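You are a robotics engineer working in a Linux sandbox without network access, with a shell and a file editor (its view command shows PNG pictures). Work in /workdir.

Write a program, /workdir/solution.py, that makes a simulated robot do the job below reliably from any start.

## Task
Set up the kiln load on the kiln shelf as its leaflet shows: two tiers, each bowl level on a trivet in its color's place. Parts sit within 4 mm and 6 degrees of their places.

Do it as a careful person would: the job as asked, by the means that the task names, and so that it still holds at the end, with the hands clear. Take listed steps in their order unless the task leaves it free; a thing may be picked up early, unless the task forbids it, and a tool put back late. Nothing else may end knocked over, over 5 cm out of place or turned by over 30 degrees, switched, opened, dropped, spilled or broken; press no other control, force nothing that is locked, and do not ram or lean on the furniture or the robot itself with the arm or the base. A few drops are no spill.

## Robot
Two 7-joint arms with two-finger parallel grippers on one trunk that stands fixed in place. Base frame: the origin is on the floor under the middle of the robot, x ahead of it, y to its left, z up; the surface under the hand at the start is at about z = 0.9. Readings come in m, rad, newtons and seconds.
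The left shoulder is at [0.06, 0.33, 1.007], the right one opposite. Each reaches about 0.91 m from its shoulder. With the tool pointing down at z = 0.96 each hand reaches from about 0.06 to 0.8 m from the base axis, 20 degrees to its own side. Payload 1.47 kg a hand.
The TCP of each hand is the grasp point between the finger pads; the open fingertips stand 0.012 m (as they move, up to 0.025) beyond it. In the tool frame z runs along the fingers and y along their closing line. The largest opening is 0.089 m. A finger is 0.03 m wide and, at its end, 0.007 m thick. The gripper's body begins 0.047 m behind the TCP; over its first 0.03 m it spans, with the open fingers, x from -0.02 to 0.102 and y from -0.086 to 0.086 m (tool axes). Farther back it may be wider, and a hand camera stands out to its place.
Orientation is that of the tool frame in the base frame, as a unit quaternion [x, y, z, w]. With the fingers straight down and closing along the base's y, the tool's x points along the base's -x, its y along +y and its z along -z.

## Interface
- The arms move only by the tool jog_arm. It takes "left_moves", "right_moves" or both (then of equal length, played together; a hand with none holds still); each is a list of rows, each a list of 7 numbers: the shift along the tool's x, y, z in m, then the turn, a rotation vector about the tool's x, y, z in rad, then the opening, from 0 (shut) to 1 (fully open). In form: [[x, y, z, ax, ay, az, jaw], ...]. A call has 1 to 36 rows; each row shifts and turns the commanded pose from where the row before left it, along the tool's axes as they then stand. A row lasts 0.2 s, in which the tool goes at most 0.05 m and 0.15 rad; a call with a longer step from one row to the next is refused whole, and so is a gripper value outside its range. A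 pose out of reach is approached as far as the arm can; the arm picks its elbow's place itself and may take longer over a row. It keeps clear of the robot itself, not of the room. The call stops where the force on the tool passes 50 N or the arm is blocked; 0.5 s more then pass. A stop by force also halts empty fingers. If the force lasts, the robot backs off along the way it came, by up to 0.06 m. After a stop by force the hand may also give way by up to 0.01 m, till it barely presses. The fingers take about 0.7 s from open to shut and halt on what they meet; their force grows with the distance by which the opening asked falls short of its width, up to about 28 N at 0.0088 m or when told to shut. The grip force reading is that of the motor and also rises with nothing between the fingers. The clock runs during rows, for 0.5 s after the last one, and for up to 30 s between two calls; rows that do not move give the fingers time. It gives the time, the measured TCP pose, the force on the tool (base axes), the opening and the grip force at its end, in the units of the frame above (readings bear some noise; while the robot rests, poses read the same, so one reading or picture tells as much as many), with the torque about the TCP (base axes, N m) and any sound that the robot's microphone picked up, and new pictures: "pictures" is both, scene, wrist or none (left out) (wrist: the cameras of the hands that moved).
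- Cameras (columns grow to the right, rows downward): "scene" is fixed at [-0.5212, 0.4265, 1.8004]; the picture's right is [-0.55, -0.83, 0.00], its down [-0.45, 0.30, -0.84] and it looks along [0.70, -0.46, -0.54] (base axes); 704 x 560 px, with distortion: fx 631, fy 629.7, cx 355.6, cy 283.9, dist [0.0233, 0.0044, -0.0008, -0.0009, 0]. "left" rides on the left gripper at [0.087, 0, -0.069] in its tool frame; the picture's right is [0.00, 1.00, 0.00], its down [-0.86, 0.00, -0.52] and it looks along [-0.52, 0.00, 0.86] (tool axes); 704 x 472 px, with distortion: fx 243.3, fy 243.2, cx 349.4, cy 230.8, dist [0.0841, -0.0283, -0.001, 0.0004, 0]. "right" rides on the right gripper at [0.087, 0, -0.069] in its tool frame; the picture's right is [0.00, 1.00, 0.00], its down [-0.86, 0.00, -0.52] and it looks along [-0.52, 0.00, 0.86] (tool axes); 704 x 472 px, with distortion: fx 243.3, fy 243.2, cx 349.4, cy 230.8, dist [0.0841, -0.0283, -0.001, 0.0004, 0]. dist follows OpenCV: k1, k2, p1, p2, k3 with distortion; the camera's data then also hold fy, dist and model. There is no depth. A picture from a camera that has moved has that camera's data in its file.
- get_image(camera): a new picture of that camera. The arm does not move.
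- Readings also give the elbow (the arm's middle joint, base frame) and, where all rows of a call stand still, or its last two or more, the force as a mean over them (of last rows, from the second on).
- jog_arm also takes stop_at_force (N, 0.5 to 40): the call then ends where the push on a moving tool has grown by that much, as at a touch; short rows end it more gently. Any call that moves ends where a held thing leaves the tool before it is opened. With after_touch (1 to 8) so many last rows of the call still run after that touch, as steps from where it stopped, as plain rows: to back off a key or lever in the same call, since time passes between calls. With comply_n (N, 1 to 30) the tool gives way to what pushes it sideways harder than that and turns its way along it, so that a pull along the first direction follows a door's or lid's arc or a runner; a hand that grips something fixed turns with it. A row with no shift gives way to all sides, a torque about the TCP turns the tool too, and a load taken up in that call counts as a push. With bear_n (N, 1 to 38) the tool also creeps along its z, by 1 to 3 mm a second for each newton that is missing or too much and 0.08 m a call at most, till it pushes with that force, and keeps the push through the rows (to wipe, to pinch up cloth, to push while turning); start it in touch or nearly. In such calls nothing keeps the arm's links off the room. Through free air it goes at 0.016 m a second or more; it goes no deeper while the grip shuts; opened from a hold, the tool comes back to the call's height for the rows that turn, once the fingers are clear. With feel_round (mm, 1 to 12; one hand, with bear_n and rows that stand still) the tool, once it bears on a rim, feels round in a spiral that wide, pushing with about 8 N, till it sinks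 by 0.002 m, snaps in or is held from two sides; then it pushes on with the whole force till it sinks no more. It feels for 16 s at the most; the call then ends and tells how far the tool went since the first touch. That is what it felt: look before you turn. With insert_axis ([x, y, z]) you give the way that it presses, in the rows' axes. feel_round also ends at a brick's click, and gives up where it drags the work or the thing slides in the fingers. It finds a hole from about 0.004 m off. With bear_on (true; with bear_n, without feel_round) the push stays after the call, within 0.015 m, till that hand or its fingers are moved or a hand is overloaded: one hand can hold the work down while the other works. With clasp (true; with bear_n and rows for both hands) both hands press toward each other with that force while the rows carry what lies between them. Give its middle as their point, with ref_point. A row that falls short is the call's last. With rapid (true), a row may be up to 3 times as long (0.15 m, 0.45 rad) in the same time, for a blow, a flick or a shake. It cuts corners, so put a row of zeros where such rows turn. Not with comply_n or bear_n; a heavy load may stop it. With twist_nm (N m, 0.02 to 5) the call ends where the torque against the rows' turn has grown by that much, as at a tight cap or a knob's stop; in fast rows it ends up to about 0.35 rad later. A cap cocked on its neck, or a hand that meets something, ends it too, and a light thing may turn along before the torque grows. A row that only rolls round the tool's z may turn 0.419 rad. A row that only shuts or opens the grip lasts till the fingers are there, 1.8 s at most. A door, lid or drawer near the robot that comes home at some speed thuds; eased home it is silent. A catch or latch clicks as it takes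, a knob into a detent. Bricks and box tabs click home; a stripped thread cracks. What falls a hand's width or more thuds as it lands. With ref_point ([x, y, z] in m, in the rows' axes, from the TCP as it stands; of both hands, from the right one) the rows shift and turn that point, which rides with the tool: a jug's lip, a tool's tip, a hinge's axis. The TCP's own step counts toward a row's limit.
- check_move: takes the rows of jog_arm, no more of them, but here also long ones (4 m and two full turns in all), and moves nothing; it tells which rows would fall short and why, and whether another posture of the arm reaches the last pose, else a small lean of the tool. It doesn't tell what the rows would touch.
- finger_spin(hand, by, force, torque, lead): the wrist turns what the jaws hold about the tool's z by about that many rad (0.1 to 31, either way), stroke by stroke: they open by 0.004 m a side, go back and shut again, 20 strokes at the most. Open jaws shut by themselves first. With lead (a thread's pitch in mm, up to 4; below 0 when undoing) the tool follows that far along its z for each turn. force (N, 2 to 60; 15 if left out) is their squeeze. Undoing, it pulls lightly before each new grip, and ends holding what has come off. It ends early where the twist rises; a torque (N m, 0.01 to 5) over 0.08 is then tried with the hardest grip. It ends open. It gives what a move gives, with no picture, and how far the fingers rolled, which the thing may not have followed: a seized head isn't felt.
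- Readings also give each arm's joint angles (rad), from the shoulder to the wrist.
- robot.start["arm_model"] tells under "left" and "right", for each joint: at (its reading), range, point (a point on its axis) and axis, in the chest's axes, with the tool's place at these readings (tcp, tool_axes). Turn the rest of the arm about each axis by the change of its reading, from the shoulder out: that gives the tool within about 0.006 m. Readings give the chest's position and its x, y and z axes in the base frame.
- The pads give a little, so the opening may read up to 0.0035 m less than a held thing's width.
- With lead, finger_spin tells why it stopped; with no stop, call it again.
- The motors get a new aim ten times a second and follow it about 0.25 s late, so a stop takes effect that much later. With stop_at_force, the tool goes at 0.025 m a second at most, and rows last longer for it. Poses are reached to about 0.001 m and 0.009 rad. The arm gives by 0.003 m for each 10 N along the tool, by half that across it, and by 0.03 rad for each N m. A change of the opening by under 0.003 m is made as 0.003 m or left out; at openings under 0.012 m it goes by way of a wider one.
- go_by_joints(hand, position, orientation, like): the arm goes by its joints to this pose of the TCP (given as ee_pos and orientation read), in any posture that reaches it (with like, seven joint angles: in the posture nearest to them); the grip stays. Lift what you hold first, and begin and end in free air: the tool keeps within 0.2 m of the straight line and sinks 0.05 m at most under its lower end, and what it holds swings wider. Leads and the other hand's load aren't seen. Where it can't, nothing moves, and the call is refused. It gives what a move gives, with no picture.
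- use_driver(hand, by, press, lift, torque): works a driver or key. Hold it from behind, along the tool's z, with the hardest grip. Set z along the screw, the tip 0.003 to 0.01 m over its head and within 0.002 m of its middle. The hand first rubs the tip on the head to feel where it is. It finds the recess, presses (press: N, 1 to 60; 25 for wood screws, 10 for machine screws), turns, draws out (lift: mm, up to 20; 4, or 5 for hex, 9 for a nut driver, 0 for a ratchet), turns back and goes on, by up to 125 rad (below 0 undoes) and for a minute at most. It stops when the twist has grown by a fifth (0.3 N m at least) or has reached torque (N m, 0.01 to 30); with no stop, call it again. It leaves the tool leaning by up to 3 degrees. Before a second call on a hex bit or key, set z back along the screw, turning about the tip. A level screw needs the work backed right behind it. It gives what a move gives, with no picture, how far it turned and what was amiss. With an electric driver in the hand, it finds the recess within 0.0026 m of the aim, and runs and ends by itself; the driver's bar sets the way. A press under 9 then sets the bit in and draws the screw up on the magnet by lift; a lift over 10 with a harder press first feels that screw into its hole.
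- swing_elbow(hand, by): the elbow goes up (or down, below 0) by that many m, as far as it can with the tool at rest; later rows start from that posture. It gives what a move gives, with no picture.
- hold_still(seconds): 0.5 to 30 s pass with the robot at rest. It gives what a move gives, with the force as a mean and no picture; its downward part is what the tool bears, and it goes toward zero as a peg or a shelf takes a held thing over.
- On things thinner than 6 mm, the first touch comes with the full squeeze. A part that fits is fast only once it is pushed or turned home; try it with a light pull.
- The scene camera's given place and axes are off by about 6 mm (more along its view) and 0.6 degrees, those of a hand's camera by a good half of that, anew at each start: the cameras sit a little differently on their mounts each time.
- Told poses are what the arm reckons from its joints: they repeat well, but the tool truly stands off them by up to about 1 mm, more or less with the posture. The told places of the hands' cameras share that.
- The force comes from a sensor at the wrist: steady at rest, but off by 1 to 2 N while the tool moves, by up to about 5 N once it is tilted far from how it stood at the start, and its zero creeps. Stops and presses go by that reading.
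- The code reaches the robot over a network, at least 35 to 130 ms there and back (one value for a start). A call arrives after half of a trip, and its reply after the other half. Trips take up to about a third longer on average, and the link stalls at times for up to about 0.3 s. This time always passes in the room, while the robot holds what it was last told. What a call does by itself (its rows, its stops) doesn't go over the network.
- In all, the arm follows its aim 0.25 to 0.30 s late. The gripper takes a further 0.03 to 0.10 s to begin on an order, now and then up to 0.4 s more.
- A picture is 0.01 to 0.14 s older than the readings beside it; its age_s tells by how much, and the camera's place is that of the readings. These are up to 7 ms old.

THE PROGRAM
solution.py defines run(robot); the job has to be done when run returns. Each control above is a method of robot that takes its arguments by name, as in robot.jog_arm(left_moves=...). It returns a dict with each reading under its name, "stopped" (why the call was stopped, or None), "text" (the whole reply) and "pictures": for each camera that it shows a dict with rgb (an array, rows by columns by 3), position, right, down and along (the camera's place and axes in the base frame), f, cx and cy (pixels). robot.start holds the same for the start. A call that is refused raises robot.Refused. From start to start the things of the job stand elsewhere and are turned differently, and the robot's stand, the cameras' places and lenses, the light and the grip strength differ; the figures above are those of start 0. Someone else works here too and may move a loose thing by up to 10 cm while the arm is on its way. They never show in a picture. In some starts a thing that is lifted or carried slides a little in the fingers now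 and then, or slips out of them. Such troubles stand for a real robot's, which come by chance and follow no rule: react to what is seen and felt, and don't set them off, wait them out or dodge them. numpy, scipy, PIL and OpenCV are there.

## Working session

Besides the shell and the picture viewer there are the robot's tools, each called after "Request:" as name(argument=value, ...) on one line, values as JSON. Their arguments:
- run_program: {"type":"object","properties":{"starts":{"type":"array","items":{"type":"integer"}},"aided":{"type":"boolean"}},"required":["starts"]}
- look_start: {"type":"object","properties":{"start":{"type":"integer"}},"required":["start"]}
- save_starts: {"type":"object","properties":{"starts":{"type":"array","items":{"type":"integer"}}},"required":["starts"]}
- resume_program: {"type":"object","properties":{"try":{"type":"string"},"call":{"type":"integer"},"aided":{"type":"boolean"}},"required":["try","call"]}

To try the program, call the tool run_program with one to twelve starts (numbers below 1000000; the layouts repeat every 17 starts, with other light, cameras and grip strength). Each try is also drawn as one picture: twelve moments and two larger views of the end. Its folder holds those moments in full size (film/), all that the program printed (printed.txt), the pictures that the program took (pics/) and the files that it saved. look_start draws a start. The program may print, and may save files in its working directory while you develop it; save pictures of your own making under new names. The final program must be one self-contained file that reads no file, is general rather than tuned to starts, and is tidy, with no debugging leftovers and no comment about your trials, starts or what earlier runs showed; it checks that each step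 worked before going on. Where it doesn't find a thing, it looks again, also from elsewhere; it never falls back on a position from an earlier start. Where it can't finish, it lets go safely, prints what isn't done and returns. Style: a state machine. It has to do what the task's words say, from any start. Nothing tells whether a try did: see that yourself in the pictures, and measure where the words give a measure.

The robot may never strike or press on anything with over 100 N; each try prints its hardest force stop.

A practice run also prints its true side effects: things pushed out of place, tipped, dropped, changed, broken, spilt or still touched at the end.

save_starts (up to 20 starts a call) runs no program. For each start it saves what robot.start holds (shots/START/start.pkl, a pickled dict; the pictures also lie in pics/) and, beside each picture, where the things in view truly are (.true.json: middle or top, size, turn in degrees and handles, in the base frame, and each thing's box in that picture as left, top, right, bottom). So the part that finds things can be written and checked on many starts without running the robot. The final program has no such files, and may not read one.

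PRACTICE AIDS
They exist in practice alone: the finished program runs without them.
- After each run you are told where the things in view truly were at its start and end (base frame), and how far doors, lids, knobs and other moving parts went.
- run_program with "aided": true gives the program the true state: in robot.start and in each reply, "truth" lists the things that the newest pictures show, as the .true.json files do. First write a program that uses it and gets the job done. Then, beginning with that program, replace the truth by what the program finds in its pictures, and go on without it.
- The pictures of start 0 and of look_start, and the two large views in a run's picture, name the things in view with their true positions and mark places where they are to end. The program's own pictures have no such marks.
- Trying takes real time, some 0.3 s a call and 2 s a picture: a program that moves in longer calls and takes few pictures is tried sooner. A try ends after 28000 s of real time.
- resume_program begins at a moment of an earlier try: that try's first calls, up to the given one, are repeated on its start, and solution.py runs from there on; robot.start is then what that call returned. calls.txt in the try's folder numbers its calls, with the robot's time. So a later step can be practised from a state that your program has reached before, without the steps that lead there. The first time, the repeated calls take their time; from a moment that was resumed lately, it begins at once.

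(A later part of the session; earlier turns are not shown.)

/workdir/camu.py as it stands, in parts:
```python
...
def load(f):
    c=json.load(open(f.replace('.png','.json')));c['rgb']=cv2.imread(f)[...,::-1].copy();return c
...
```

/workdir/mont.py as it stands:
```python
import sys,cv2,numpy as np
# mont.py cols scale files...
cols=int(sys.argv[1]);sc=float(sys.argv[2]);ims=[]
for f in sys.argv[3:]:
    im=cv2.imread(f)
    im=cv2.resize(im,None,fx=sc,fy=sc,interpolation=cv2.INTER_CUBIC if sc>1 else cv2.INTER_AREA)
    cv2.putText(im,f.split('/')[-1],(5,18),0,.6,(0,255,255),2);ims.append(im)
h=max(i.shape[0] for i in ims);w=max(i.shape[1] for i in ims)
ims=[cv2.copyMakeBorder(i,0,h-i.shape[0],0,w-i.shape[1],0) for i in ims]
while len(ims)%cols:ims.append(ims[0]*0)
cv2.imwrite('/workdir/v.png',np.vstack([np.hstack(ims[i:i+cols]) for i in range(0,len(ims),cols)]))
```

Request:
run_program(starts=[9,10,11,12,13,14,15,16])

```text
start 9: the program ran to its end; ended at 44 s after 18 calls; force stops 0; side effects: none; picture: runs/009_start9/film.png
truly, at the start (base frame, m): kiln shelf middle [0.427, -0.14, 0.907], turned -90.0 degrees; kiln post middle [0.539, 0.071, 0.927], turned -168.0 degrees; kiln post middle [0.553, -0.13, 0.927], turned -139.0 degrees; kiln post middle [0.572, -0.086, 0.927], turned 74.0 degrees; kiln post middle [0.595, -0.228, 0.927], turned 86.0 degrees; steel deck middle [0.496, -0.361, 0.92], turned -90.0 degrees; wing trivet middle [0.273, 0.183, 0.91], turned 113.0 degrees; red enamel bowl middle [0.51, -0.607, 0.91], turned -87.0 degrees; wing trivet middle [0.277, 0.036, 0.91], turned 62.0 degrees; yellow enamel bowl middle [0.641, -0.331, 0.91], turned 83.0 degrees; wing trivet middle [0.481, 0.021, 0.91], turned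 -26.0 degrees; green enamel bowl middle [0.505, -0.527, 0.91], turned 165.0 degrees; wing trivet middle [0.565, 0.0, 0.91], turned 55.0 degrees; blue enamel bowl middle [0.583, -0.581, 0.91], turned 85.0 degrees; wing trivet middle [0.535, 0.193, 0.91], turned 29.0 degrees; orange enamel bowl middle [0.645, -0.654, 0.91], turned -100.0 degrees
truly, at the end (base frame, m): kiln shelf middle [0.427, -0.14, 0.907], turned -90.0 degrees; kiln post middle [0.539, 0.071, 0.927], turned -168.0 degrees; kiln post middle [0.553, -0.13, 0.927], turned -139.0 degrees; kiln post middle [0.572, -0.086, 0.927], turned 74.0 degrees; kiln post middle [0.595, -0.228, 0.927], turned 86.0 degrees; steel deck middle [0.496, -0.361, 0.92], turned -90.0 degrees; wing trivet middle [0.273, 0.183, 0.91], turned 113.0 degrees; red enamel bowl middle [0.51, -0.607, 0.91], turned -87.0 degrees; wing trivet middle [0.277, 0.036, 0.91], turned 62.0 degrees; yellow enamel bowl middle [0.641, -0.331, 0.91], turned 83.0 degrees; wing trivet middle [0.481, 0.021, 0.91], turned -26.0 degrees; green enamel bowl middle [0.505, -0.527, 0.91], turned 165.0 degrees; wing trivet middle [0.565, 0.0, 0.91], turned 55.0 degrees; blue enamel bowl middle [0.583, -0.581, 0.91], turned 85.0 degrees; wing trivet middle [0.535, 0.193, 0.91], turned 29.0 degrees; orange enamel bowl middle [0.645, -0.654, 0.91], turned -100.0 degrees

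start 10: the program ran to its end; ended at 48 s after 18 calls; force stops 0; side effects: none; picture: runs/009_start10/film.png
truly, at the start (base frame, m): kiln shelf middle [0.543, -0.062, 0.907], turned 180.0 degrees; kiln post middle [0.541, 0.083, 0.927], turned 143.0 degrees; kiln post middle [0.449, 0.068, 0.927], turned 68.0 degrees; kiln post middle [0.677, 0.012, 0.927], turned -36.0 degrees; kiln post middle [0.663, 0.138, 0.927], turned 5.0 degrees; steel deck middle [0.604, -0.258, 0.92], turned -90.0 degrees; wing trivet middle [0.645, 0.197, 0.91], turned -96.0 degrees; red enamel bowl middle [0.698, -0.396, 0.91], turned -152.0 degrees; wing trivet middle [0.528, 0.14, 0.91], turned 77.0 degrees; yellow enamel bowl middle [0.75, -0.243, 0.91], turned 61.0 degrees; wing trivet middle [0.458, 0.125, 0.91], turned 83.0 degrees; green enamel bowl middle [0.727, -0.541, 0.91], turned -102.0 degrees; wing trivet middle [0.609, 0.112, 0.91], turned -10.0 degrees; blue enamel bowl middle [0.613, -0.49, 0.91], turned 160.0 degrees; wing trivet middle [0.39, 0.009, 0.91], turned -69.0 degrees; orange enamel bowl middle [0.376, -0.116, 0.91], turned 96.0 degrees
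truly, at the end (base frame, m): kiln shelf middle [0.543, -0.062, 0.907], turned 180.0 degrees; kiln post middle [0.541, 0.083, 0.927], turned 143.0 degrees; kiln post middle [0.449, 0.068, 0.927], turned 68.0 degrees; kiln post middle [0.677, 0.012, 0.927], turned -36.0 degrees; kiln post middle [0.663, 0.138, 0.927], turned 5.0 degrees; steel deck middle [0.604, -0.258, 0.92], turned -90.0 degrees; wing trivet middle [0.645, 0.197, 0.91], turned -96.0 degrees; red enamel bowl middle [0.698, -0.396, 0.91], turned -152.0 degrees; wing trivet middle [0.528, 0.14, 0.91], turned 77.0 degrees; yellow enamel bowl middle [0.75, -0.243, 0.91], turned 61.0 degrees; wing trivet middle [0.458, 0.125, 0.91], turned 83.0 degrees; green enamel bowl middle [0.727, -0.541, 0.91], turned -102.0 degrees; wing trivet middle [0.609, 0.112, 0.91], turned -10.0 degrees; blue enamel bowl middle [0.613, -0.49, 0.91], turned 160.0 degrees; wing trivet middle [0.39, 0.009, 0.91], turned -69.0 degrees; orange enamel bowl middle [0.376, -0.116, 0.91], turned 96.0 degrees

start 11: the program ran to its end; ended at 47 s after 18 calls; force stops 0; side effects: none; picture: runs/009_start11/film.png
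truly, at the start (base frame, m): kiln shelf middle [0.454, -0.194, 0.907], turned -89.0 degrees; kiln post middle [0.406, -0.049, 0.927], turned -136.0 degrees; kiln post middle [0.579, 0.013, 0.927], turned -162.0 degrees; kiln post middle [0.494, -0.563, 0.927], turned 168.0 degrees; kiln post middle [0.633, -0.275, 0.927], turned 170.0 degrees; steel deck middle [0.559, -0.417, 0.92], turned -84.0 degrees; wing trivet middle [0.31, -0.02, 0.91], turned -88.0 degrees; red enamel bowl middle [0.698, -0.514, 0.91], turned 161.0 degrees; wing trivet middle [0.37, 0.04, 0.91], turned 98.0 degrees; yellow enamel bowl middle [0.7, -0.425, 0.91], turned -83.0 degrees; wing trivet middle [0.633, -0.081, 0.91], turned -156.0 degrees; green enamel bowl middle [0.574, -0.58, 0.91], turned -178.0 degrees; wing trivet middle [0.564, 0.161, 0.91], turned -166.0 degrees; blue enamel bowl middle [0.578, -0.648, 0.91], turned 63.0 degrees; wing trivet middle [0.385, 0.191, 0.91], turned 11.0 degrees; orange enamel bowl middle [0.495, -0.722, 0.91], turned -180.0 degrees
truly, at the end (base frame, m): kiln shelf middle [0.454, -0.194, 0.907], turned -89.0 degrees; kiln post middle [0.406, -0.049, 0.927], turned -136.0 degrees; kiln post middle [0.579, 0.013, 0.927], turned -162.0 degrees; kiln post middle [0.494, -0.563, 0.927], turned 168.0 degrees; kiln post middle [0.633, -0.275, 0.927], turned 170.0 degrees; steel deck middle [0.559, -0.417, 0.92], turned -84.0 degrees; wing trivet middle [0.31, -0.02, 0.91], turned -88.0 degrees; red enamel bowl middle [0.698, -0.514, 0.91], turned 161.0 degrees; wing trivet middle [0.37, 0.04, 0.91], turned 98.0 degrees; yellow enamel bowl middle [0.7, -0.425, 0.91], turned -83.0 degrees; wing trivet middle [0.633, -0.081, 0.91], turned -156.0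 degrees; green enamel bowl middle [0.574, -0.58, 0.91], turned -178.0 degrees; wing trivet middle [0.564, 0.161, 0.91], turned -166.0 degrees; blue enamel bowl middle [0.578, -0.648, 0.91], turned 63.0 degrees; wing trivet middle [0.385, 0.191, 0.91], turned 11.0 degrees; orange enamel bowl middle [0.495, -0.722, 0.91], turned -180.0 degrees

start 12: the program ran to its end; ended at 48 s after 18 calls; force stops 0; side effects: none; picture: runs/009_start12/film.png
truly, at the start (base frame, m): kiln shelf middle [0.515, -0.145, 0.907], turned -90.0 degrees; kiln post middle [0.442, 0.033, 0.927], turned -92.0 degrees; kiln post middle [0.687, 0.142, 0.927], turned 61.0 degrees; kiln post middle [0.669, -0.121, 0.927], turned 28.0 degrees; kiln post middle [0.686, 0.024, 0.927], turned -76.0 degrees; steel deck middle [0.585, -0.387, 0.92], turned -91.0 degrees; wing trivet middle [0.361, 0.0, 0.91], turned 58.0 degrees; red enamel bowl middle [0.526, -0.658, 0.91], turned -72.0 degrees; wing trivet middle [0.403, 0.113, 0.91], turned -155.0 degrees; yellow enamel bowl middle [0.668, -0.241, 0.91], turned 10.0 degrees; wing trivet middle [0.581, 0.261, 0.91], turned 52.0 degrees; green enamel bowl middle [0.372, -0.231, 0.91], turned -158.0 degrees; wing trivet middle [0.658, -0.05, 0.91], turned -124.0 degrees; blue enamel bowl middle [0.738, -0.615, 0.91], turned 138.0 degrees; wing trivet middle [0.508, -0.005, 0.91], turned -128.0 degrees; orange enamel bowl middle [0.601, -0.545, 0.91], turned 166.0 degrees
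truly, at the end (base frame, m): kiln shelf middle [0.515, -0.145, 0.907], turned -90.0 degrees; kiln post middle [0.442, 0.033, 0.927], turned -92.0 degrees; kiln post middle [0.687, 0.142, 0.927], turned 61.0 degrees; kiln post middle [0.669, -0.121, 0.927], turned 28.0 degrees; kiln post middle [0.686, 0.024, 0.927], turned -76.0 degrees; steel deck middle [0.585, -0.387, 0.92], turned -91.0 degrees; wing trivet middle [0.361, 0.0, 0.91], turned 58.0 degrees; red enamel bowl middle [0.526, -0.658, 0.91], turned -72.0 degrees; wing trivet middle [0.403, 0.113, 0.91], turned -155.0 degrees; yellow enamel bowl middle [0.668, -0.241, 0.91], turned 10.0 degrees; wing trivet middle [0.581, 0.261, 0.91], turned 52.0 degrees; green enamel bowl middle [0.372, -0.231, 0.91], turned -158.0 degrees; wing trivet middle [0.658, -0.05, 0.91], turned -124.0 degrees; blue enamel bowl middle [0.738, -0.615, 0.91], turned 138.0 degrees; wing trivet middle [0.508, -0.005, 0.91], turned -128.0 degrees; orange enamel bowl middle [0.601, -0.545, 0.91], turned 166.0 degrees

start 13: the program ran to its end; ended at 47 s after 18 calls; force stops 0; side effects: none; picture: runs/009_start13/film.png
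truly, at the start (base frame, m): kiln shelf middle [0.419, -0.1, 0.907], turned 173.0 degrees; kiln post middle [0.595, -0.05, 0.927], turned -57.0 degrees; kiln post middle [0.645, 0.139, 0.927], turned -55.0 degrees; kiln post middle [0.582, -0.171, 0.927], turned -141.0 degrees; kiln post middle [0.692, -0.247, 0.927], turned 150.0 degrees; steel deck middle [0.55, -0.31, 0.92], turned -90.0 degrees; wing trivet middle [0.587, 0.22, 0.91], turned -139.0 degrees; red enamel bowl middle [0.599, -0.56, 0.91], turned -30.0 degrees; wing trivet middle [0.419, 0.089, 0.91], turned 21.0 degrees; yellow enamel bowl middle [0.639, -0.458, 0.91], turned 59.0 degrees; wing trivet middle [0.485, 0.038, 0.91], turned -89.0 degrees; green enamel bowl middle [0.463, -0.479, 0.91], turned -74.0 degrees; wing trivet middle [0.565, 0.016, 0.91], turned -30.0 degrees; blue enamel bowl middle [0.69, -0.557, 0.91], turned 74.0 degrees; wing trivet middle [0.322, 0.129, 0.91], turned 4.0 degrees; orange enamel bowl middle [0.539, -0.446, 0.91], turned 56.0 degrees
truly, at the end (base frame, m): kiln shelf middle [0.419, -0.1, 0.907], turned 173.0 degrees; kiln post middle [0.595, -0.05, 0.927], turned -57.0 degrees; kiln post middle [0.645, 0.139, 0.927], turned -55.0 degrees; kiln post middle [0.582, -0.171, 0.927], turned -141.0 degrees; steel deck middle [0.55, -0.31, 0.92], turned -90.0 degrees; wing trivet middle [0.587, 0.22, 0.91], turned -139.0 degrees; red enamel bowl middle [0.599, -0.56, 0.91], turned -30.0 degrees; wing trivet middle [0.419, 0.089, 0.91], turned 21.0 degrees; yellow enamel bowl middle [0.639, -0.458, 0.91], turned 59.0 degrees; wing trivet middle [0.485, 0.038, 0.91], turned -89.0 degrees; green enamel bowl middle [0.463, -0.479, 0.91], turned -74.0 degrees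; wing trivet middle [0.565, 0.016, 0.91], turned -30.0 degrees; blue enamel bowl middle [0.69, -0.557, 0.91], turned 74.0 degrees; wing trivet middle [0.322, 0.129, 0.91], turned 4.0 degrees; orange enamel bowl middle [0.539, -0.446, 0.91], turned 56.0 degrees; wing trivet middle [0.374, 0.208, 0.91], turned -84.0 degrees

start 14: the program ran to its end; ended at 48 s after 18 calls; force stops 0; side effects: none; picture: runs/009_start14/film.png
truly, at the start (base frame, m): kiln shelf middle [0.442, -0.082, 0.907], turned -91.0 degrees; kiln post middle [0.306, 0.033, 0.927], turned 74.0 degrees; kiln post middle [0.282, -0.143, 0.927], turned -58.0 degrees; kiln post middle [0.311, 0.095, 0.927], turned 114.0 degrees; kiln post middle [0.52, 0.081, 0.927], turned -73.0 degrees; steel deck middle [0.492, -0.298, 0.92], turned -86.0 degrees; wing trivet middle [0.282, -0.07, 0.91], turned 38.0 degrees; red enamel bowl middle [0.644, -0.321, 0.91], turned 166.0 degrees; wing trivet middle [0.276, 0.158, 0.91], turned -164.0 degrees; yellow enamel bowl middle [0.632, -0.458, 0.91], turned -119.0 degrees; wing trivet middle [0.393, 0.081, 0.91], turned -28.0 degrees; green enamel bowl middle [0.613, -0.576, 0.91], turned 87.0 degrees; wing trivet middle [0.58, 0.159, 0.91], turned -179.0 degrees; blue enamel bowl middle [0.443, -0.599, 0.91], turned 45.0 degrees; wing trivet middle [0.441, 0.294, 0.91], turned -117.0 degrees; orange enamel bowl middle [0.489, -0.442, 0.91], turned -27.0 degrees
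truly, at the end (base frame, m): kiln shelf middle [0.442, -0.082, 0.907], turned -91.0 degrees; kiln post middle [0.306, 0.033, 0.927], turned 74.0 degrees; kiln post middle [0.282, -0.143, 0.927], turned -58.0 degrees; kiln post middle [0.311, 0.095, 0.927], turned 114.0 degrees; kiln post middle [0.52, 0.081, 0.927], turned -73.0 degrees; steel deck middle [0.492, -0.298, 0.92], turned -86.0 degrees; wing trivet middle [0.282, -0.07, 0.91], turned 38.0 degrees; red enamel bowl middle [0.644, -0.321, 0.91], turned 166.0 degrees; wing trivet middle [0.276, 0.158, 0.91], turned -164.0 degrees; yellow enamel bowl middle [0.632, -0.458, 0.91], turned -119.0 degrees; wing trivet middle [0.393, 0.081, 0.91], turned -28.0 degrees; green enamel bowl middle [0.613, -0.576, 0.91], turned 87.0 degrees; wing trivet middle [0.58, 0.159, 0.91], turned -179.0 degrees; blue enamel bowl middle [0.443, -0.599, 0.91], turned 45.0 degrees; wing trivet middle [0.441, 0.294, 0.91], turned -117.0 degrees; orange enamel bowl middle [0.489, -0.442, 0.91], turned -27.0 degrees

start 15: the program ran to its end; ended at 44 s after 18 calls; force stops 0; side effects: none; picture: runs/009_start15/film.png
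truly, at the start (base frame, m): kiln shelf middle [0.431, -0.055, 0.907], turned 87.0 degrees; kiln post middle [0.458, 0.165, 0.927], turned 59.0 degrees; kiln post middle [0.632, -0.252, 0.927], turned 109.0 degrees; kiln post middle [0.558, -0.017, 0.927], turned 164.0 degrees; kiln post middle [0.64, -0.158, 0.927], turned -132.0 degrees; steel deck middle [0.494, -0.257, 0.92], turned -87.0 degrees; wing trivet middle [0.271, 0.012, 0.91], turned -51.0 degrees; red enamel bowl middle [0.425, -0.418, 0.91], turned -146.0 degrees; wing trivet middle [0.292, -0.142, 0.91], turned -118.0 degrees; yellow enamel bowl middle [0.539, -0.392, 0.91], turned -166.0 degrees; wing trivet middle [0.499, 0.083, 0.91], turned -66.0 degrees; green enamel bowl middle [0.61, -0.476, 0.91], turned 177.0 degrees; wing trivet middle [0.549, 0.178, 0.91], turned -112.0 degrees; blue enamel bowl middle [0.502, -0.47, 0.91], turned -72.0 degrees; wing trivet middle [0.333, 0.105, 0.91], turned -81.0 degrees; orange enamel bowl middle [0.633, -0.359, 0.91], turned 25.0 degrees
truly, at the end (base frame, m): kiln shelf middle [0.431, -0.055, 0.907], turned 87.0 degrees; kiln post middle [0.458, 0.165, 0.927], turned 59.0 degrees; kiln post middle [0.632, -0.252, 0.927], turned 109.0 degrees; kiln post middle [0.558, -0.017, 0.927], turned 164.0 degrees; kiln post middle [0.64, -0.158, 0.927], turned -132.0 degrees; steel deck middle [0.494, -0.257, 0.92], turned -87.0 degrees; red enamel bowl middle [0.425, -0.418, 0.91], turned -146.0 degrees; wing trivet middle [0.292, -0.142, 0.91], turned -118.0 degrees; yellow enamel bowl middle [0.539, -0.392, 0.91], turned -166.0 degrees; wing trivet middle [0.499, 0.083, 0.91], turned -66.0 degrees; green enamel bowl middle [0.61, -0.476, 0.91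], turned 177.0 degrees; wing trivet middle [0.549, 0.178, 0.91], turned -112.0 degrees; blue enamel bowl middle [0.502, -0.47, 0.91], turned -72.0 degrees; orange enamel bowl middle [0.633, -0.359, 0.91], turned 25.0 degrees; wing trivet middle [0.312, 0.192, 0.91], turned 135.0 degrees; purple enamel bowl middle [0.422, -0.597, 0.91], turned 153.0 degrees

start 16: the program ran to its end; ended at 48 s after 18 calls; force stops 0; side effects: none; picture: runs/009_start16/film.png
truly, at the start (base frame, m): kiln shelf middle [0.463, -0.004, 0.907], turned 3.0 degrees; kiln post middle [0.619, 0.22, 0.927], turned 169.0 degrees; kiln post middle [0.74, 0.199, 0.927], turned 68.0 degrees; kiln post middle [0.713, 0.148, 0.927], turned 179.0 degrees; kiln post middle [0.536, 0.129, 0.927], turned -139.0 degrees; steel deck middle [0.637, -0.205, 0.92], turned -87.0 degrees; wing trivet middle [0.461, 0.138, 0.91], turned 178.0 degrees; red enamel bowl middle [0.723, -0.438, 0.91], turned -114.0 degrees; wing trivet middle [0.686, 0.081, 0.91], turned -17.0 degrees; yellow enamel bowl middle [0.775, -0.201, 0.91], turned 88.0 degrees; wing trivet middle [0.655, 0.156, 0.91], turned -13.0 degrees; green enamel bowl middle [0.581, -0.366, 0.91], turned 40.0 degrees; wing trivet middle [0.647, -0.001, 0.91], turned 13.0 degrees; blue enamel bowl middle [0.796, -0.473, 0.91], turned -102.0 degrees; wing trivet middle [0.438, 0.263, 0.91], turned -40.0 degrees; orange enamel bowl middle [0.655, -0.377, 0.91], turned -90.0 degrees
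truly, at the end (base frame, m): kiln shelf middle [0.463, -0.004, 0.907], turned 3.0 degrees; kiln post middle [0.619, 0.22, 0.927], turned 169.0 degrees; kiln post middle [0.74, 0.199, 0.927], turned 68.0 degrees; kiln post middle [0.713, 0.148, 0.927], turned 179.0 degrees; kiln post middle [0.536, 0.129, 0.927], turned -139.0 degrees; steel deck middle [0.637, -0.205, 0.92], turned -87.0 degrees; wing trivet middle [0.461, 0.138, 0.91], turned 178.0 degrees; red enamel bowl middle [0.723, -0.438, 0.91], turned -114.0 degrees; wing trivet middle [0.686, 0.081, 0.91], turned -17.0 degrees; yellow enamel bowl middle [0.775, -0.201, 0.91], turned 88.0 degrees; wing trivet middle [0.655, 0.156, 0.91], turned -13.0 degrees; green enamel bowl middle [0.581, -0.366, 0.91], turned 40.0 degrees; wing trivet middle [0.647, -0.001, 0.91], turned 13.0 degrees; blue enamel bowl middle [0.796, -0.473, 0.91], turned -102.0 degrees; wing trivet middle [0.438, 0.263, 0.91], turned -40.0 degrees; orange enamel bowl middle [0.655, -0.377, 0.91], turned -90.0 degrees
```

```bash
cd /workdir; python mont.py 4 0.7 runs/009_start16/pics/*.png; ls runs/009_start16/pics | head -40; ls src; cat runs/009_start16/pics/003_left.json; grep -h "" runs/009_start*/printed.txt | head
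```

```text
000_left.json
000_left.png
000_right.json
000_right.png
000_scene.json
000_scene.png
004_left.json
004_left.png
005_left.json
005_left.png
006_left.json
006_left.png
008_left.json
008_left.png
009_left.json
009_left.png
011_left.json
011_left.png
012_left.json
012_left.png
015_right.json
015_right.png
016_right.json
016_right.png
018_right.json
018_right.png
019_right.json
019_right.png
021_right.json
021_right.png
023_right.json
023_right.png
024_right.json
024_right.png
025_right.json
025_right.pngcat: runs/009_start16/pics/003_left.json: No such file or directory
```

View /workdir/v.png

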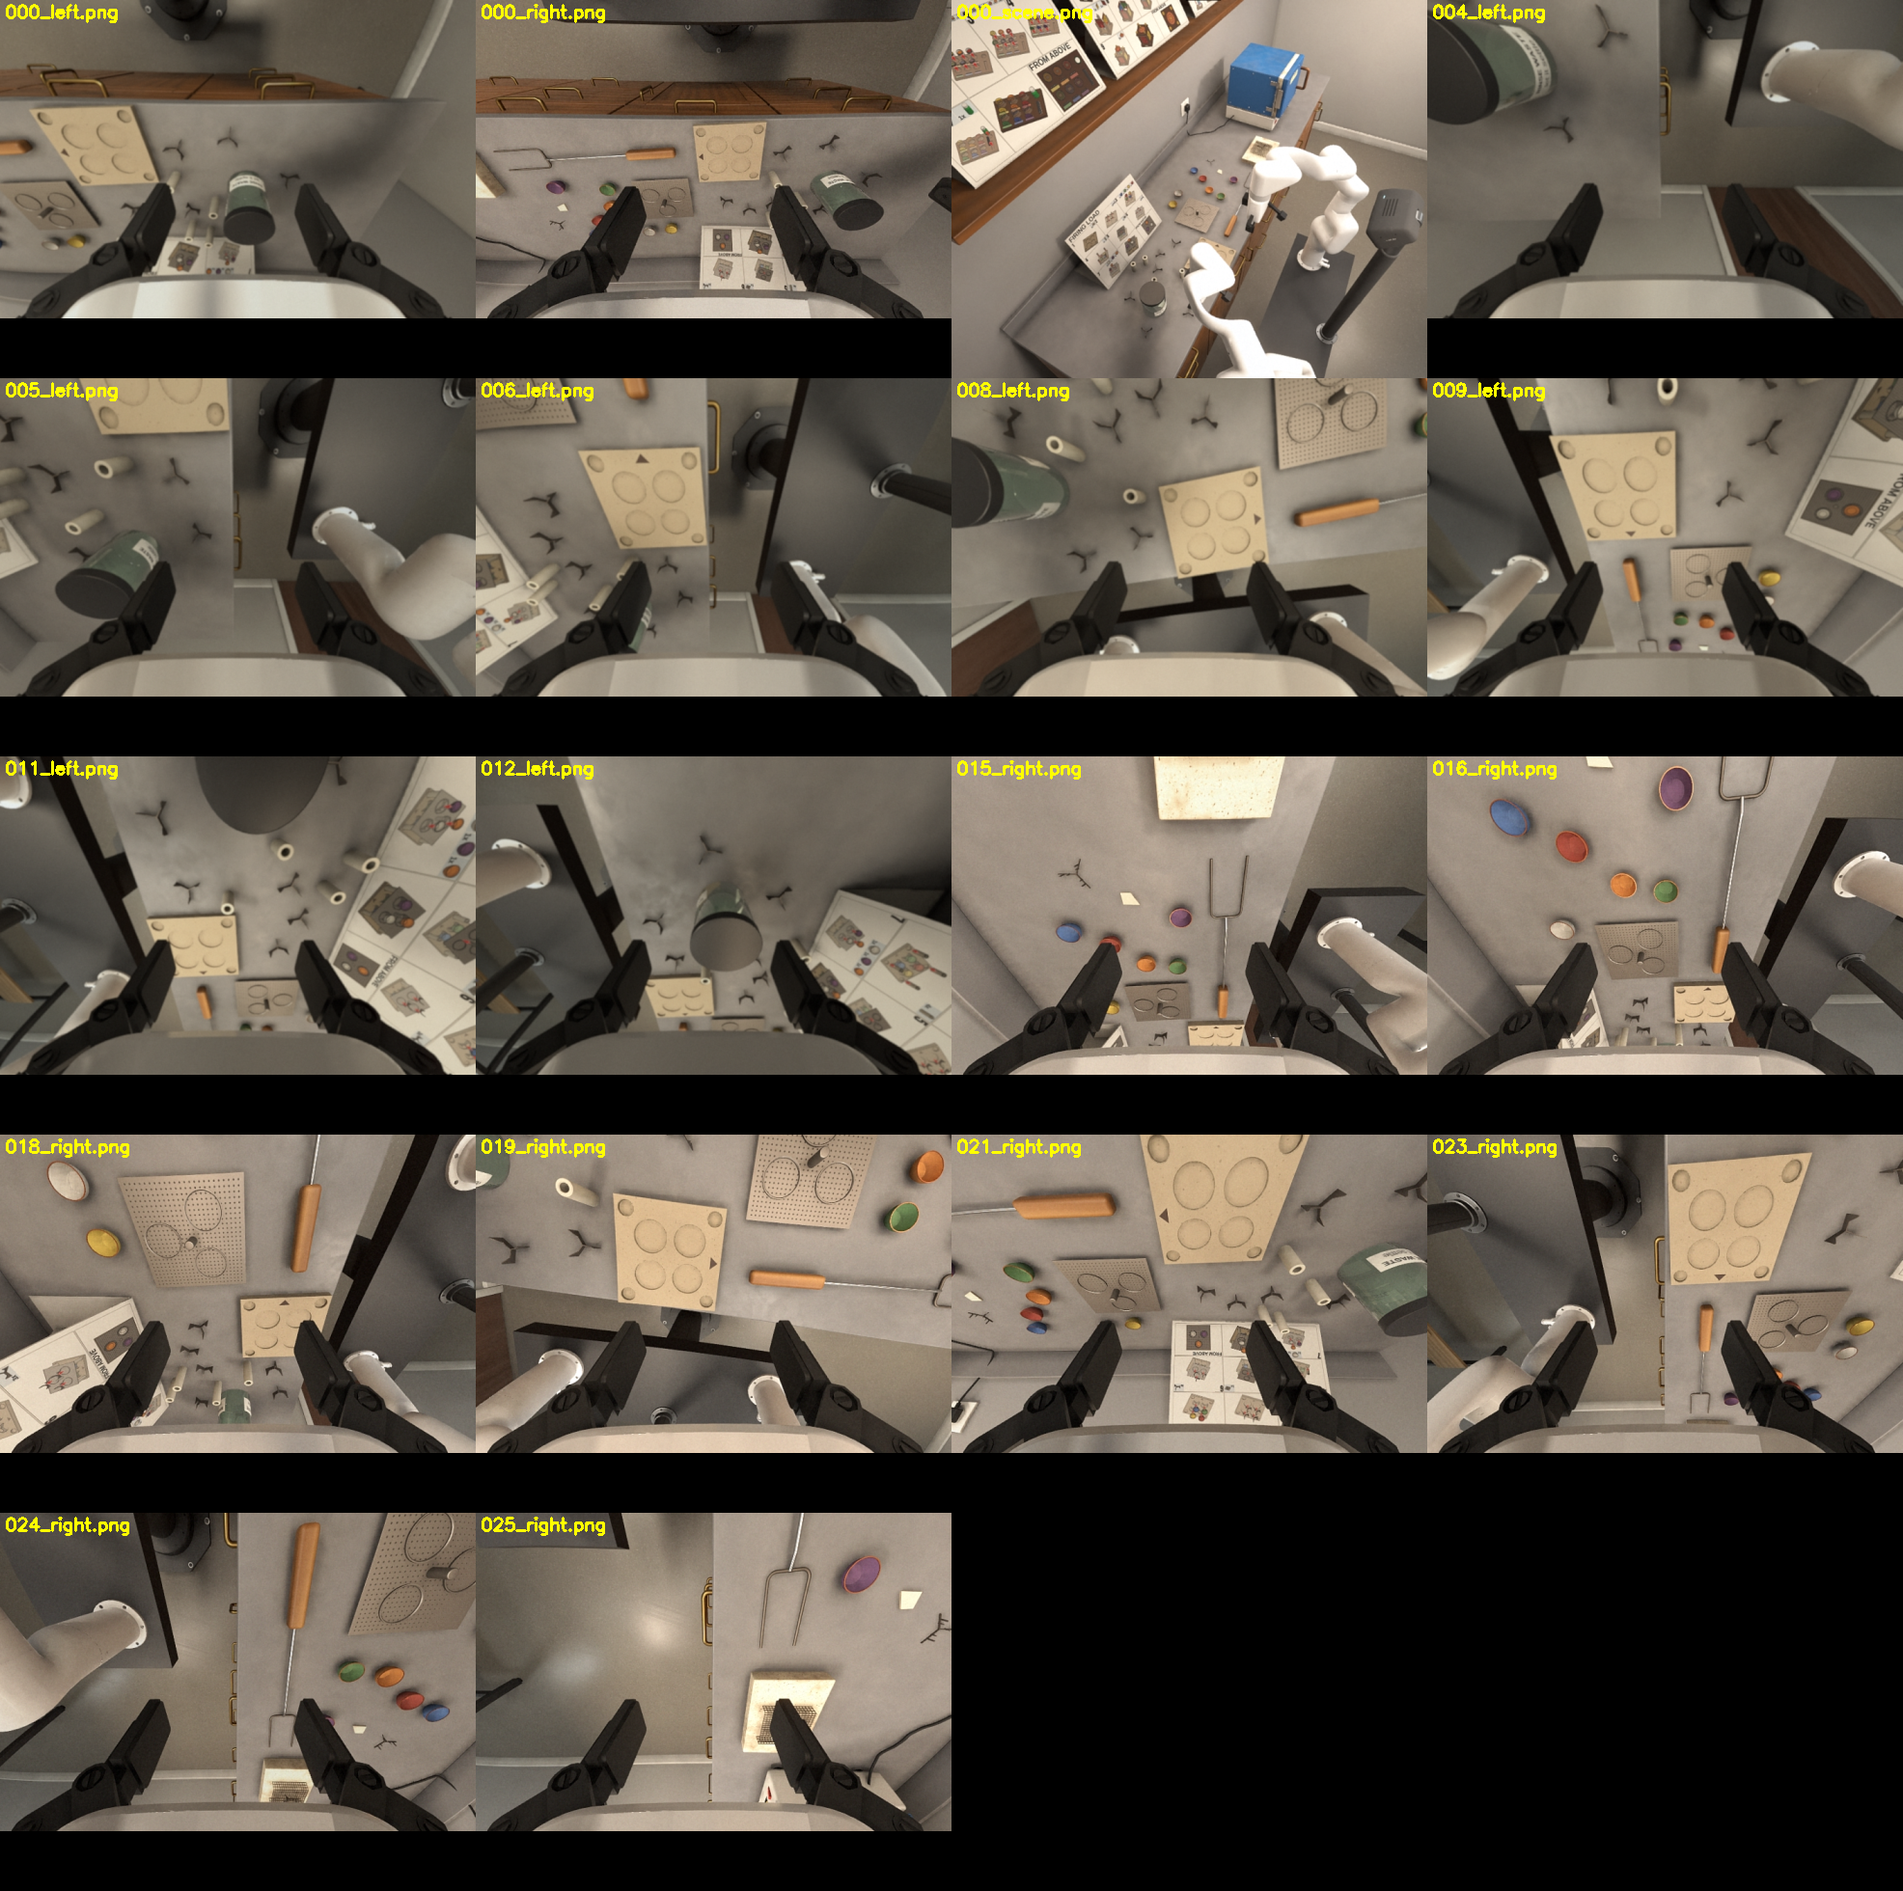

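```bash
cd /workdir; cat runs/009_start16/pics/004_left.json; echo; python - <<'E'
import pickle,json
s=pickle.load(open('shots/16/start.pkl','rb'))
print(s.keys()); print({k:(v if k!='rgb' else v.shape) for k,v in s['pictures']['left'].items()})
print(s['arm_model']['left'])
t=json.load(open('shots/16/pics/000_scene.true.json'))
print(str(t)[:1500])
E
ls shots/16/pics; cat runs/009_start16/calls.txt | cut -c1-200 | head -5; ls runs/009_start16
```

```text
{"position": [0.3602, 0.2849, 1.1887], "right": [-1.0, 0.0012, -0.0], "down": [0.001, 0.855, 0.5185], "along": [0.0007, 0.5185, -0.855], "f": 243.3, "cx": 349.4, "cy": 230.8, "fy": 243.2, "dist": [0.0841, -0.0283, -0.001, 0.0004, 0], "model": "radial", "age_s": 0.041}
dict_keys(['stopped', 'text', 't', 'left_ee_pos', 'left_orientation', 'left_wrist_force', 'left_ft_torque', 'left_opening', 'left_grip_force', 'left_joint angles', 'left_elbow', 'right_ee_pos', 'right_orientation', 'right_wrist_force', 'right_ft_torque', 'right_opening', 'right_grip_force', 'right_joint angles', 'right_elbow', 'chest position', 'chest axes', 'pictures', 'arm_model'])
{'position': array([0.2876, 0.2724, 1.2182]), 'right': array([ 0.0024,  1.    , -0.0026]), 'down': array([ 8.564e-01, -7.000e-04,  5.163e-01]), 'along': array([ 0.5163, -0.0035, -0.8564]), 'f': 243.3, 'cx': 349.4, 'cy': 230.8, 'fy': 243.2, 'dist': array([ 0.0841, -0.0283, -0.001 ,  0.0004,  0.    ]), 'model': 'radial', 'age_s': 0.031, 'rgb': (472, 704, 3)}
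{'at': [1.29102, -0.73025, -0.64909, 1.95198, -0.42394, 1.78809, -2.46353], 'range': [[-3.05433, 3.05433], [-2.02458, 2.05949], [-3.05433, 3.05433], [-0.05236, 3.15905], [-3.05433, 3.05433], [-1.65806, 3.10669], [-3.05433, 3.05433]], 'point': [[0.06, 0.33, 0.0], [0.06, 0.33, 0.0], [0.006, 0.5178, 0.2183], [0.0451, 0.4966, 0.2462], [0.3136, 0.3211, 0.3891], [0.3136, 0.3211, 0.3891], [0.3727, 0.2732, 0.2921]], 'axis': [[0.0, 0.0, -1.0], [0.9611, 0.2762, 0.0], [0.1842, -0.6411, -0.7451], [0.6413, 0.6528, -0.4031], [-0.7599, 0.6131, -0.216], [0.6282, 0.778, -0.0016], [0.0006, 0.0015, 1.0]], 'slides': [False, False, False, False, False, False, False], 'tcp': [0.3726, 0.273, 0.1423], 'tool_axes': [[-1.0, 0.0011, 0.0006], [0.0011, 1.0, -0.0015], [-0.0006, -0.0015, -1.0]]}
{'time_s': 0.0, 'things': [{'name': 'kiln shelf', 'centre': [0.463, -0.004, 0.907], 'size': [0.18, 0.18, 0.014], 'yaw': 3.0, 'tilt': 0, 'foot_top_z': [0.9, 0.914], 'box': [344, 351, 422, 400]}, {'name': 'kiln post', 'centre': [0.619, 0.22, 0.927], 'size': [0.022, 0.022, 0.055], 'yaw': 169.0, 'tilt': 0, 'foot_top_z': [0.9, 0.955], 'box': [296, 410, 304, 417]}, {'name': 'kiln post', 'centre': [0.74, 0.199, 0.927], 'size': [0.022, 0.022, 0.055], 'yaw': 68.0, 'tilt': 0, 'foot_top_z': [0.9, 0.955], 'box': [265, 387, 275, 403]}, {'name': 'kiln post', 'centre': [0.713, 0.148, 0.927], 'size': [0.022, 0.022, 0.055], 'yaw': 179.0, 'tilt': 0, 'foot_top_z': [0.9, 0.955], 'box': [283, 378, 291, 394]}, {'name': 'kiln post', 'centre': [0.536, 0.129, 0.927], 'size': [0.022, 0.022, 0.055], 'yaw': -139.0, 'tilt': 0, 'foot_top_z': [0.9, 0.955], 'box': [337, 398, 345, 414]}, {'name': 'steel deck', 'centre': [0.637, -0.205, 0.92], 'size': [0.172, 0.172, 0.04], 'yaw': -87.0, 'tilt': 0, 'foot_top_z': [0.9, 0.94], 'box': [330, 292, 396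, 345]}, {'name': 'wing trivet', 'centre': [0.461, 0.138, 0.91], 'size': [0.044, 0.038, 0.02], 'yaw': 178.0, 'tilt': 0, 'foot_top_z': [0.9, 0.92]}, {'name': 'red enamel bowl', 'centre': [0.723, -0.438, 0.91], 'size': [0.044, 0.044, 0.02], 'yaw': -114.0, 'tilt': 0, 'foot_top_z': [0.9, 0.92], 'box': [366, 259, 378, 270]}, {'name': 'wing trivet', 'centre': [0.686, 0.081, 0.91], 'size': [0.044, 0.038, 0.02], 'yaw': -17.0, 'tilt': 0, 'foot_top_z': [0.9, 0.92], 'box': [302, 
000_left.json
000_left.png
000_left.true.json
000_right.json
000_right.png
000_right.true.json
000_scene.json
000_scene.png
000_scene.true.json
1 4.4 s go_by_joints
2 6.5 s go_by_joints
3 7.4 s jog_arm
4 9.8 s jog_arm
5 11.6 s jog_arm
calls.txt
film
film.png
pics
printed.txt
solution.py
```

```bash
cd /workdir; ls runs/007_start8/pics | grep png | tr '\n' ' '; d=runs/007_start8/pics; python mont.py 3 0.9 $d/005_left.png $d/009_left.png $d/012_left.png $d/020_left.png $d/024_left.png $d/094_right.png 2>&1 | tail -1
```

```text
000_left.png 000_right.png 000_scene.png 005_left.png 008_left.png 009_left.png 012_left.png 016_left.png 020_left.png 022_left.png 023_left.png 026_left.png 030_left.png 033_left.png 036_left.png 037_left.png 040_left.png 044_left.png 049_right.png 051_right.png 052_right.png 055_right.png 059_right.png 062_right.png 065_right.png 066_right.png 069_right.png 073_right.png 077_right.png 079_right.png 080_right.png 083_right.png 087_right.png 090_right.png 093_right.png 094_right.png 096_left.png 098_left.png 102_right.png 106_right.png 108_right.png 
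```

View /workdir/v.png

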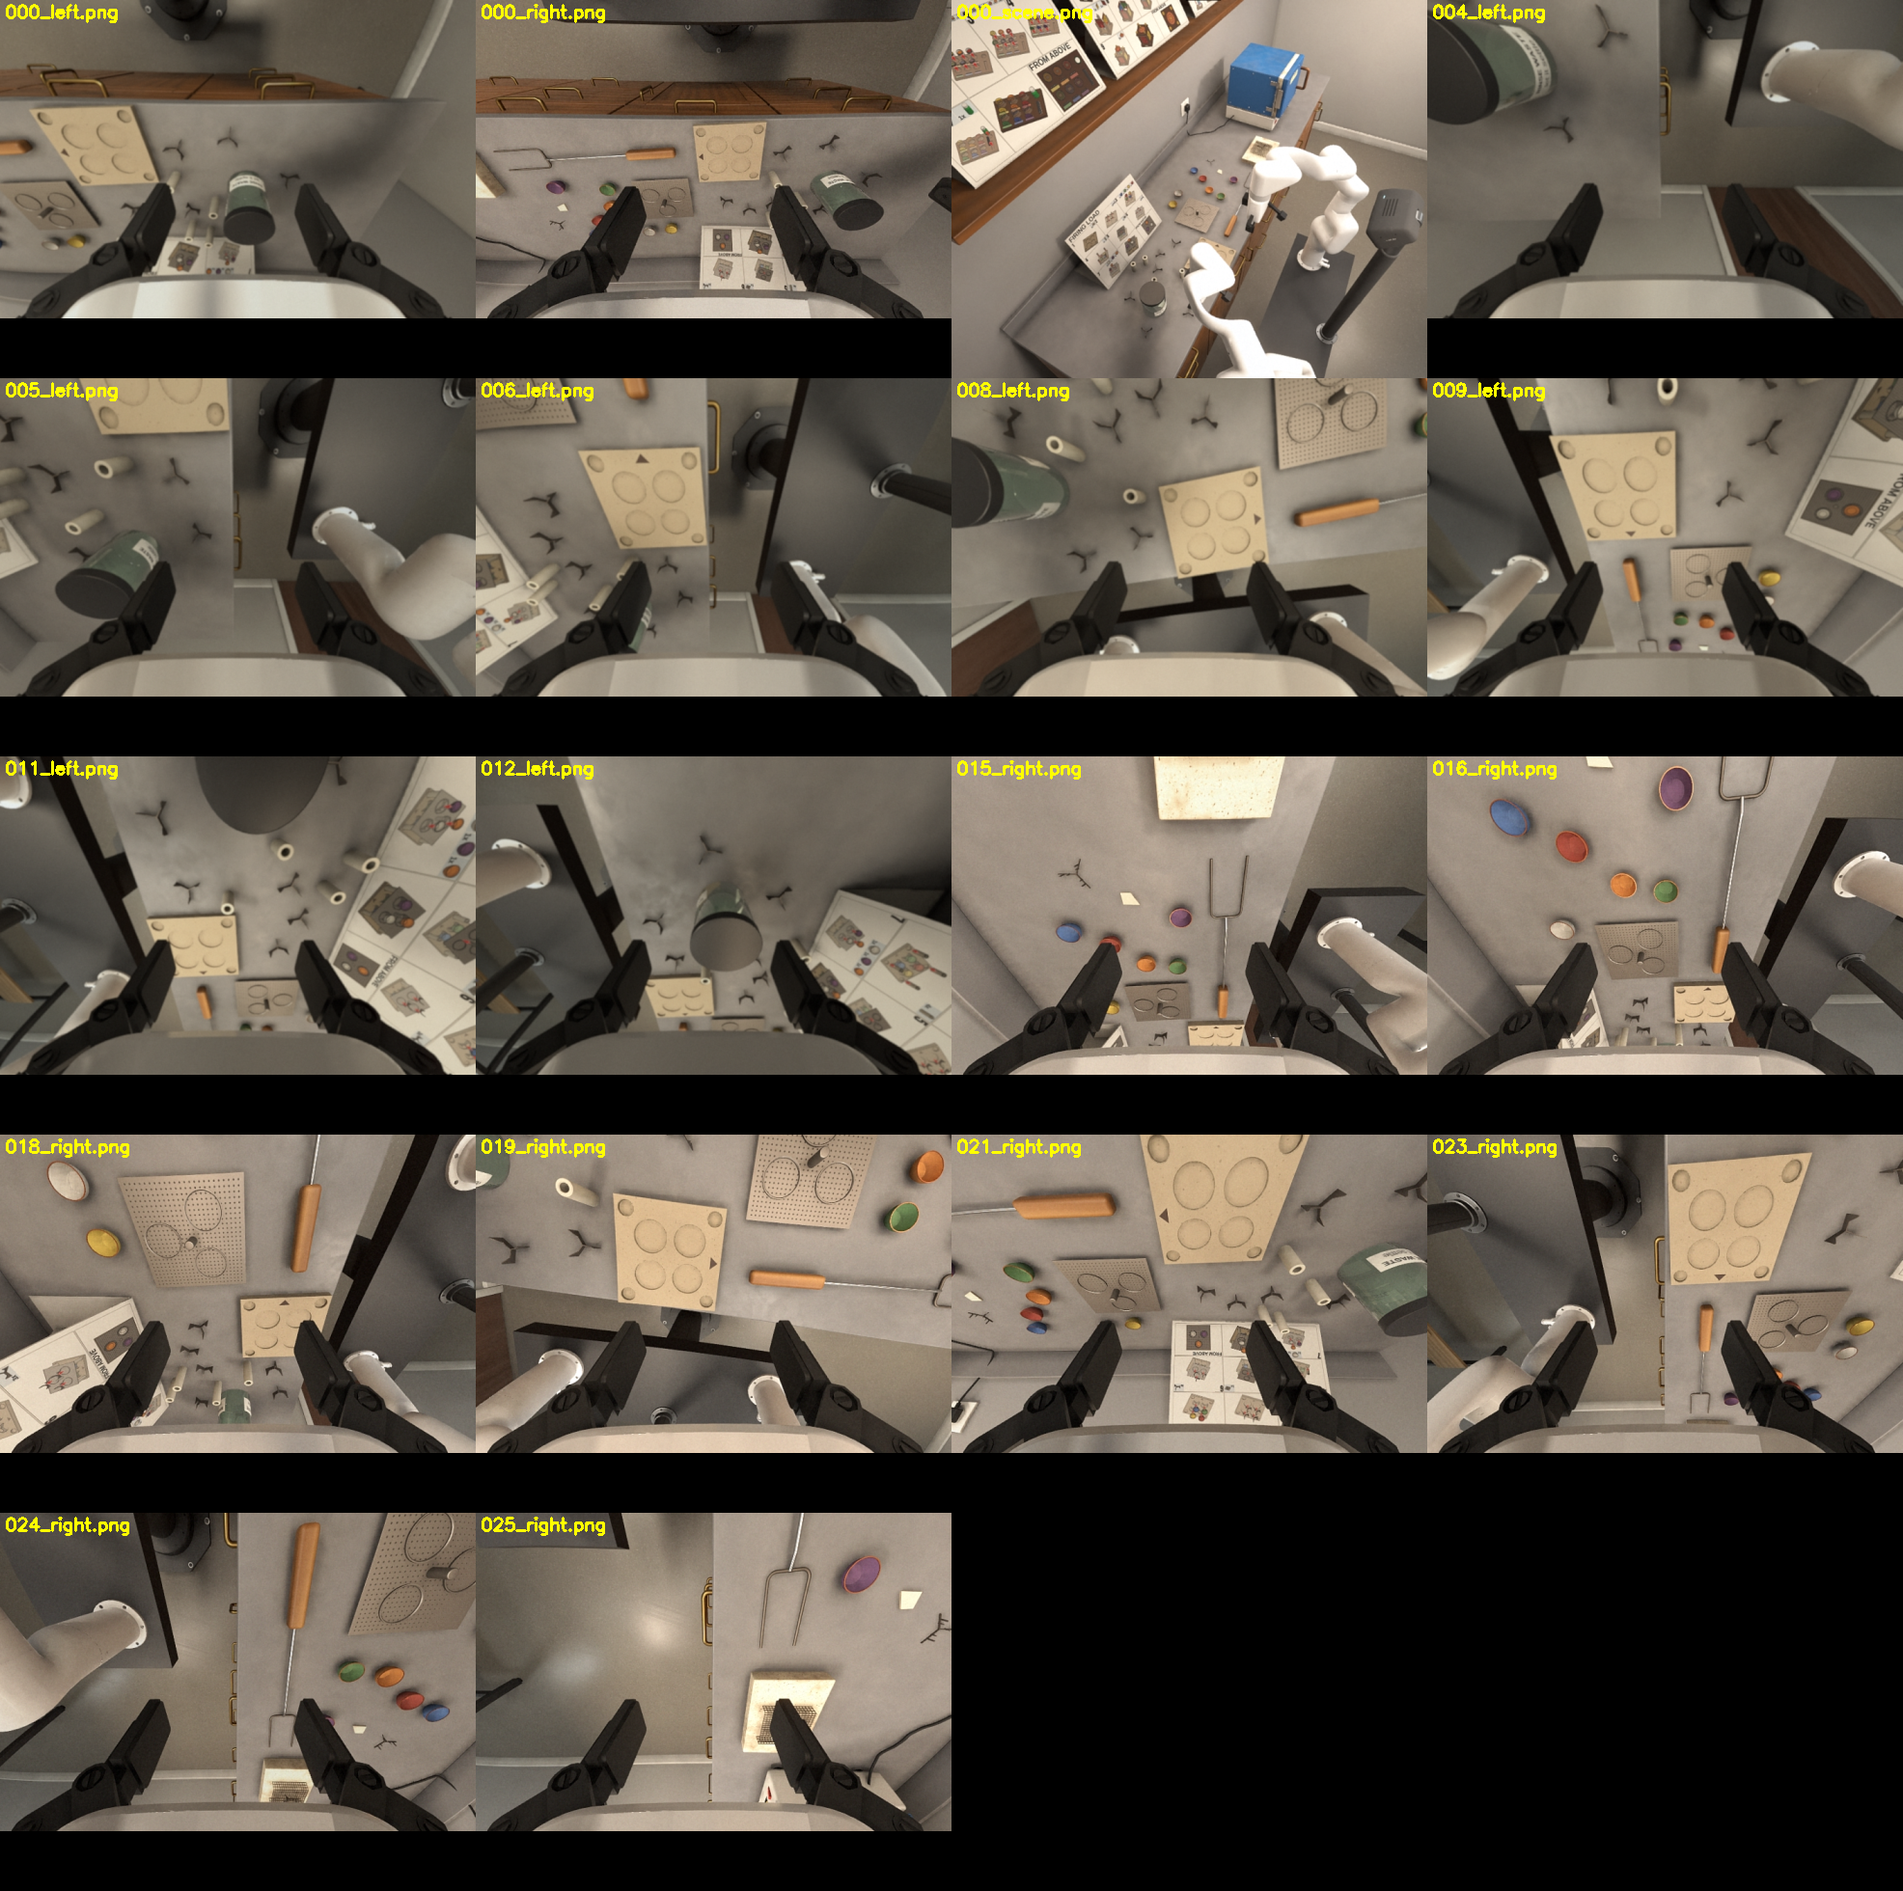

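```bash
cd /workdir; d=runs/007_start8/pics; python mont.py 3 0.8 $d/005_left.png $d/009_left.png $d/012_left.png $d/020_left.png $d/026_left.png $d/094_right.png 2>&1 | tail -1
```

```text
(no output)
```

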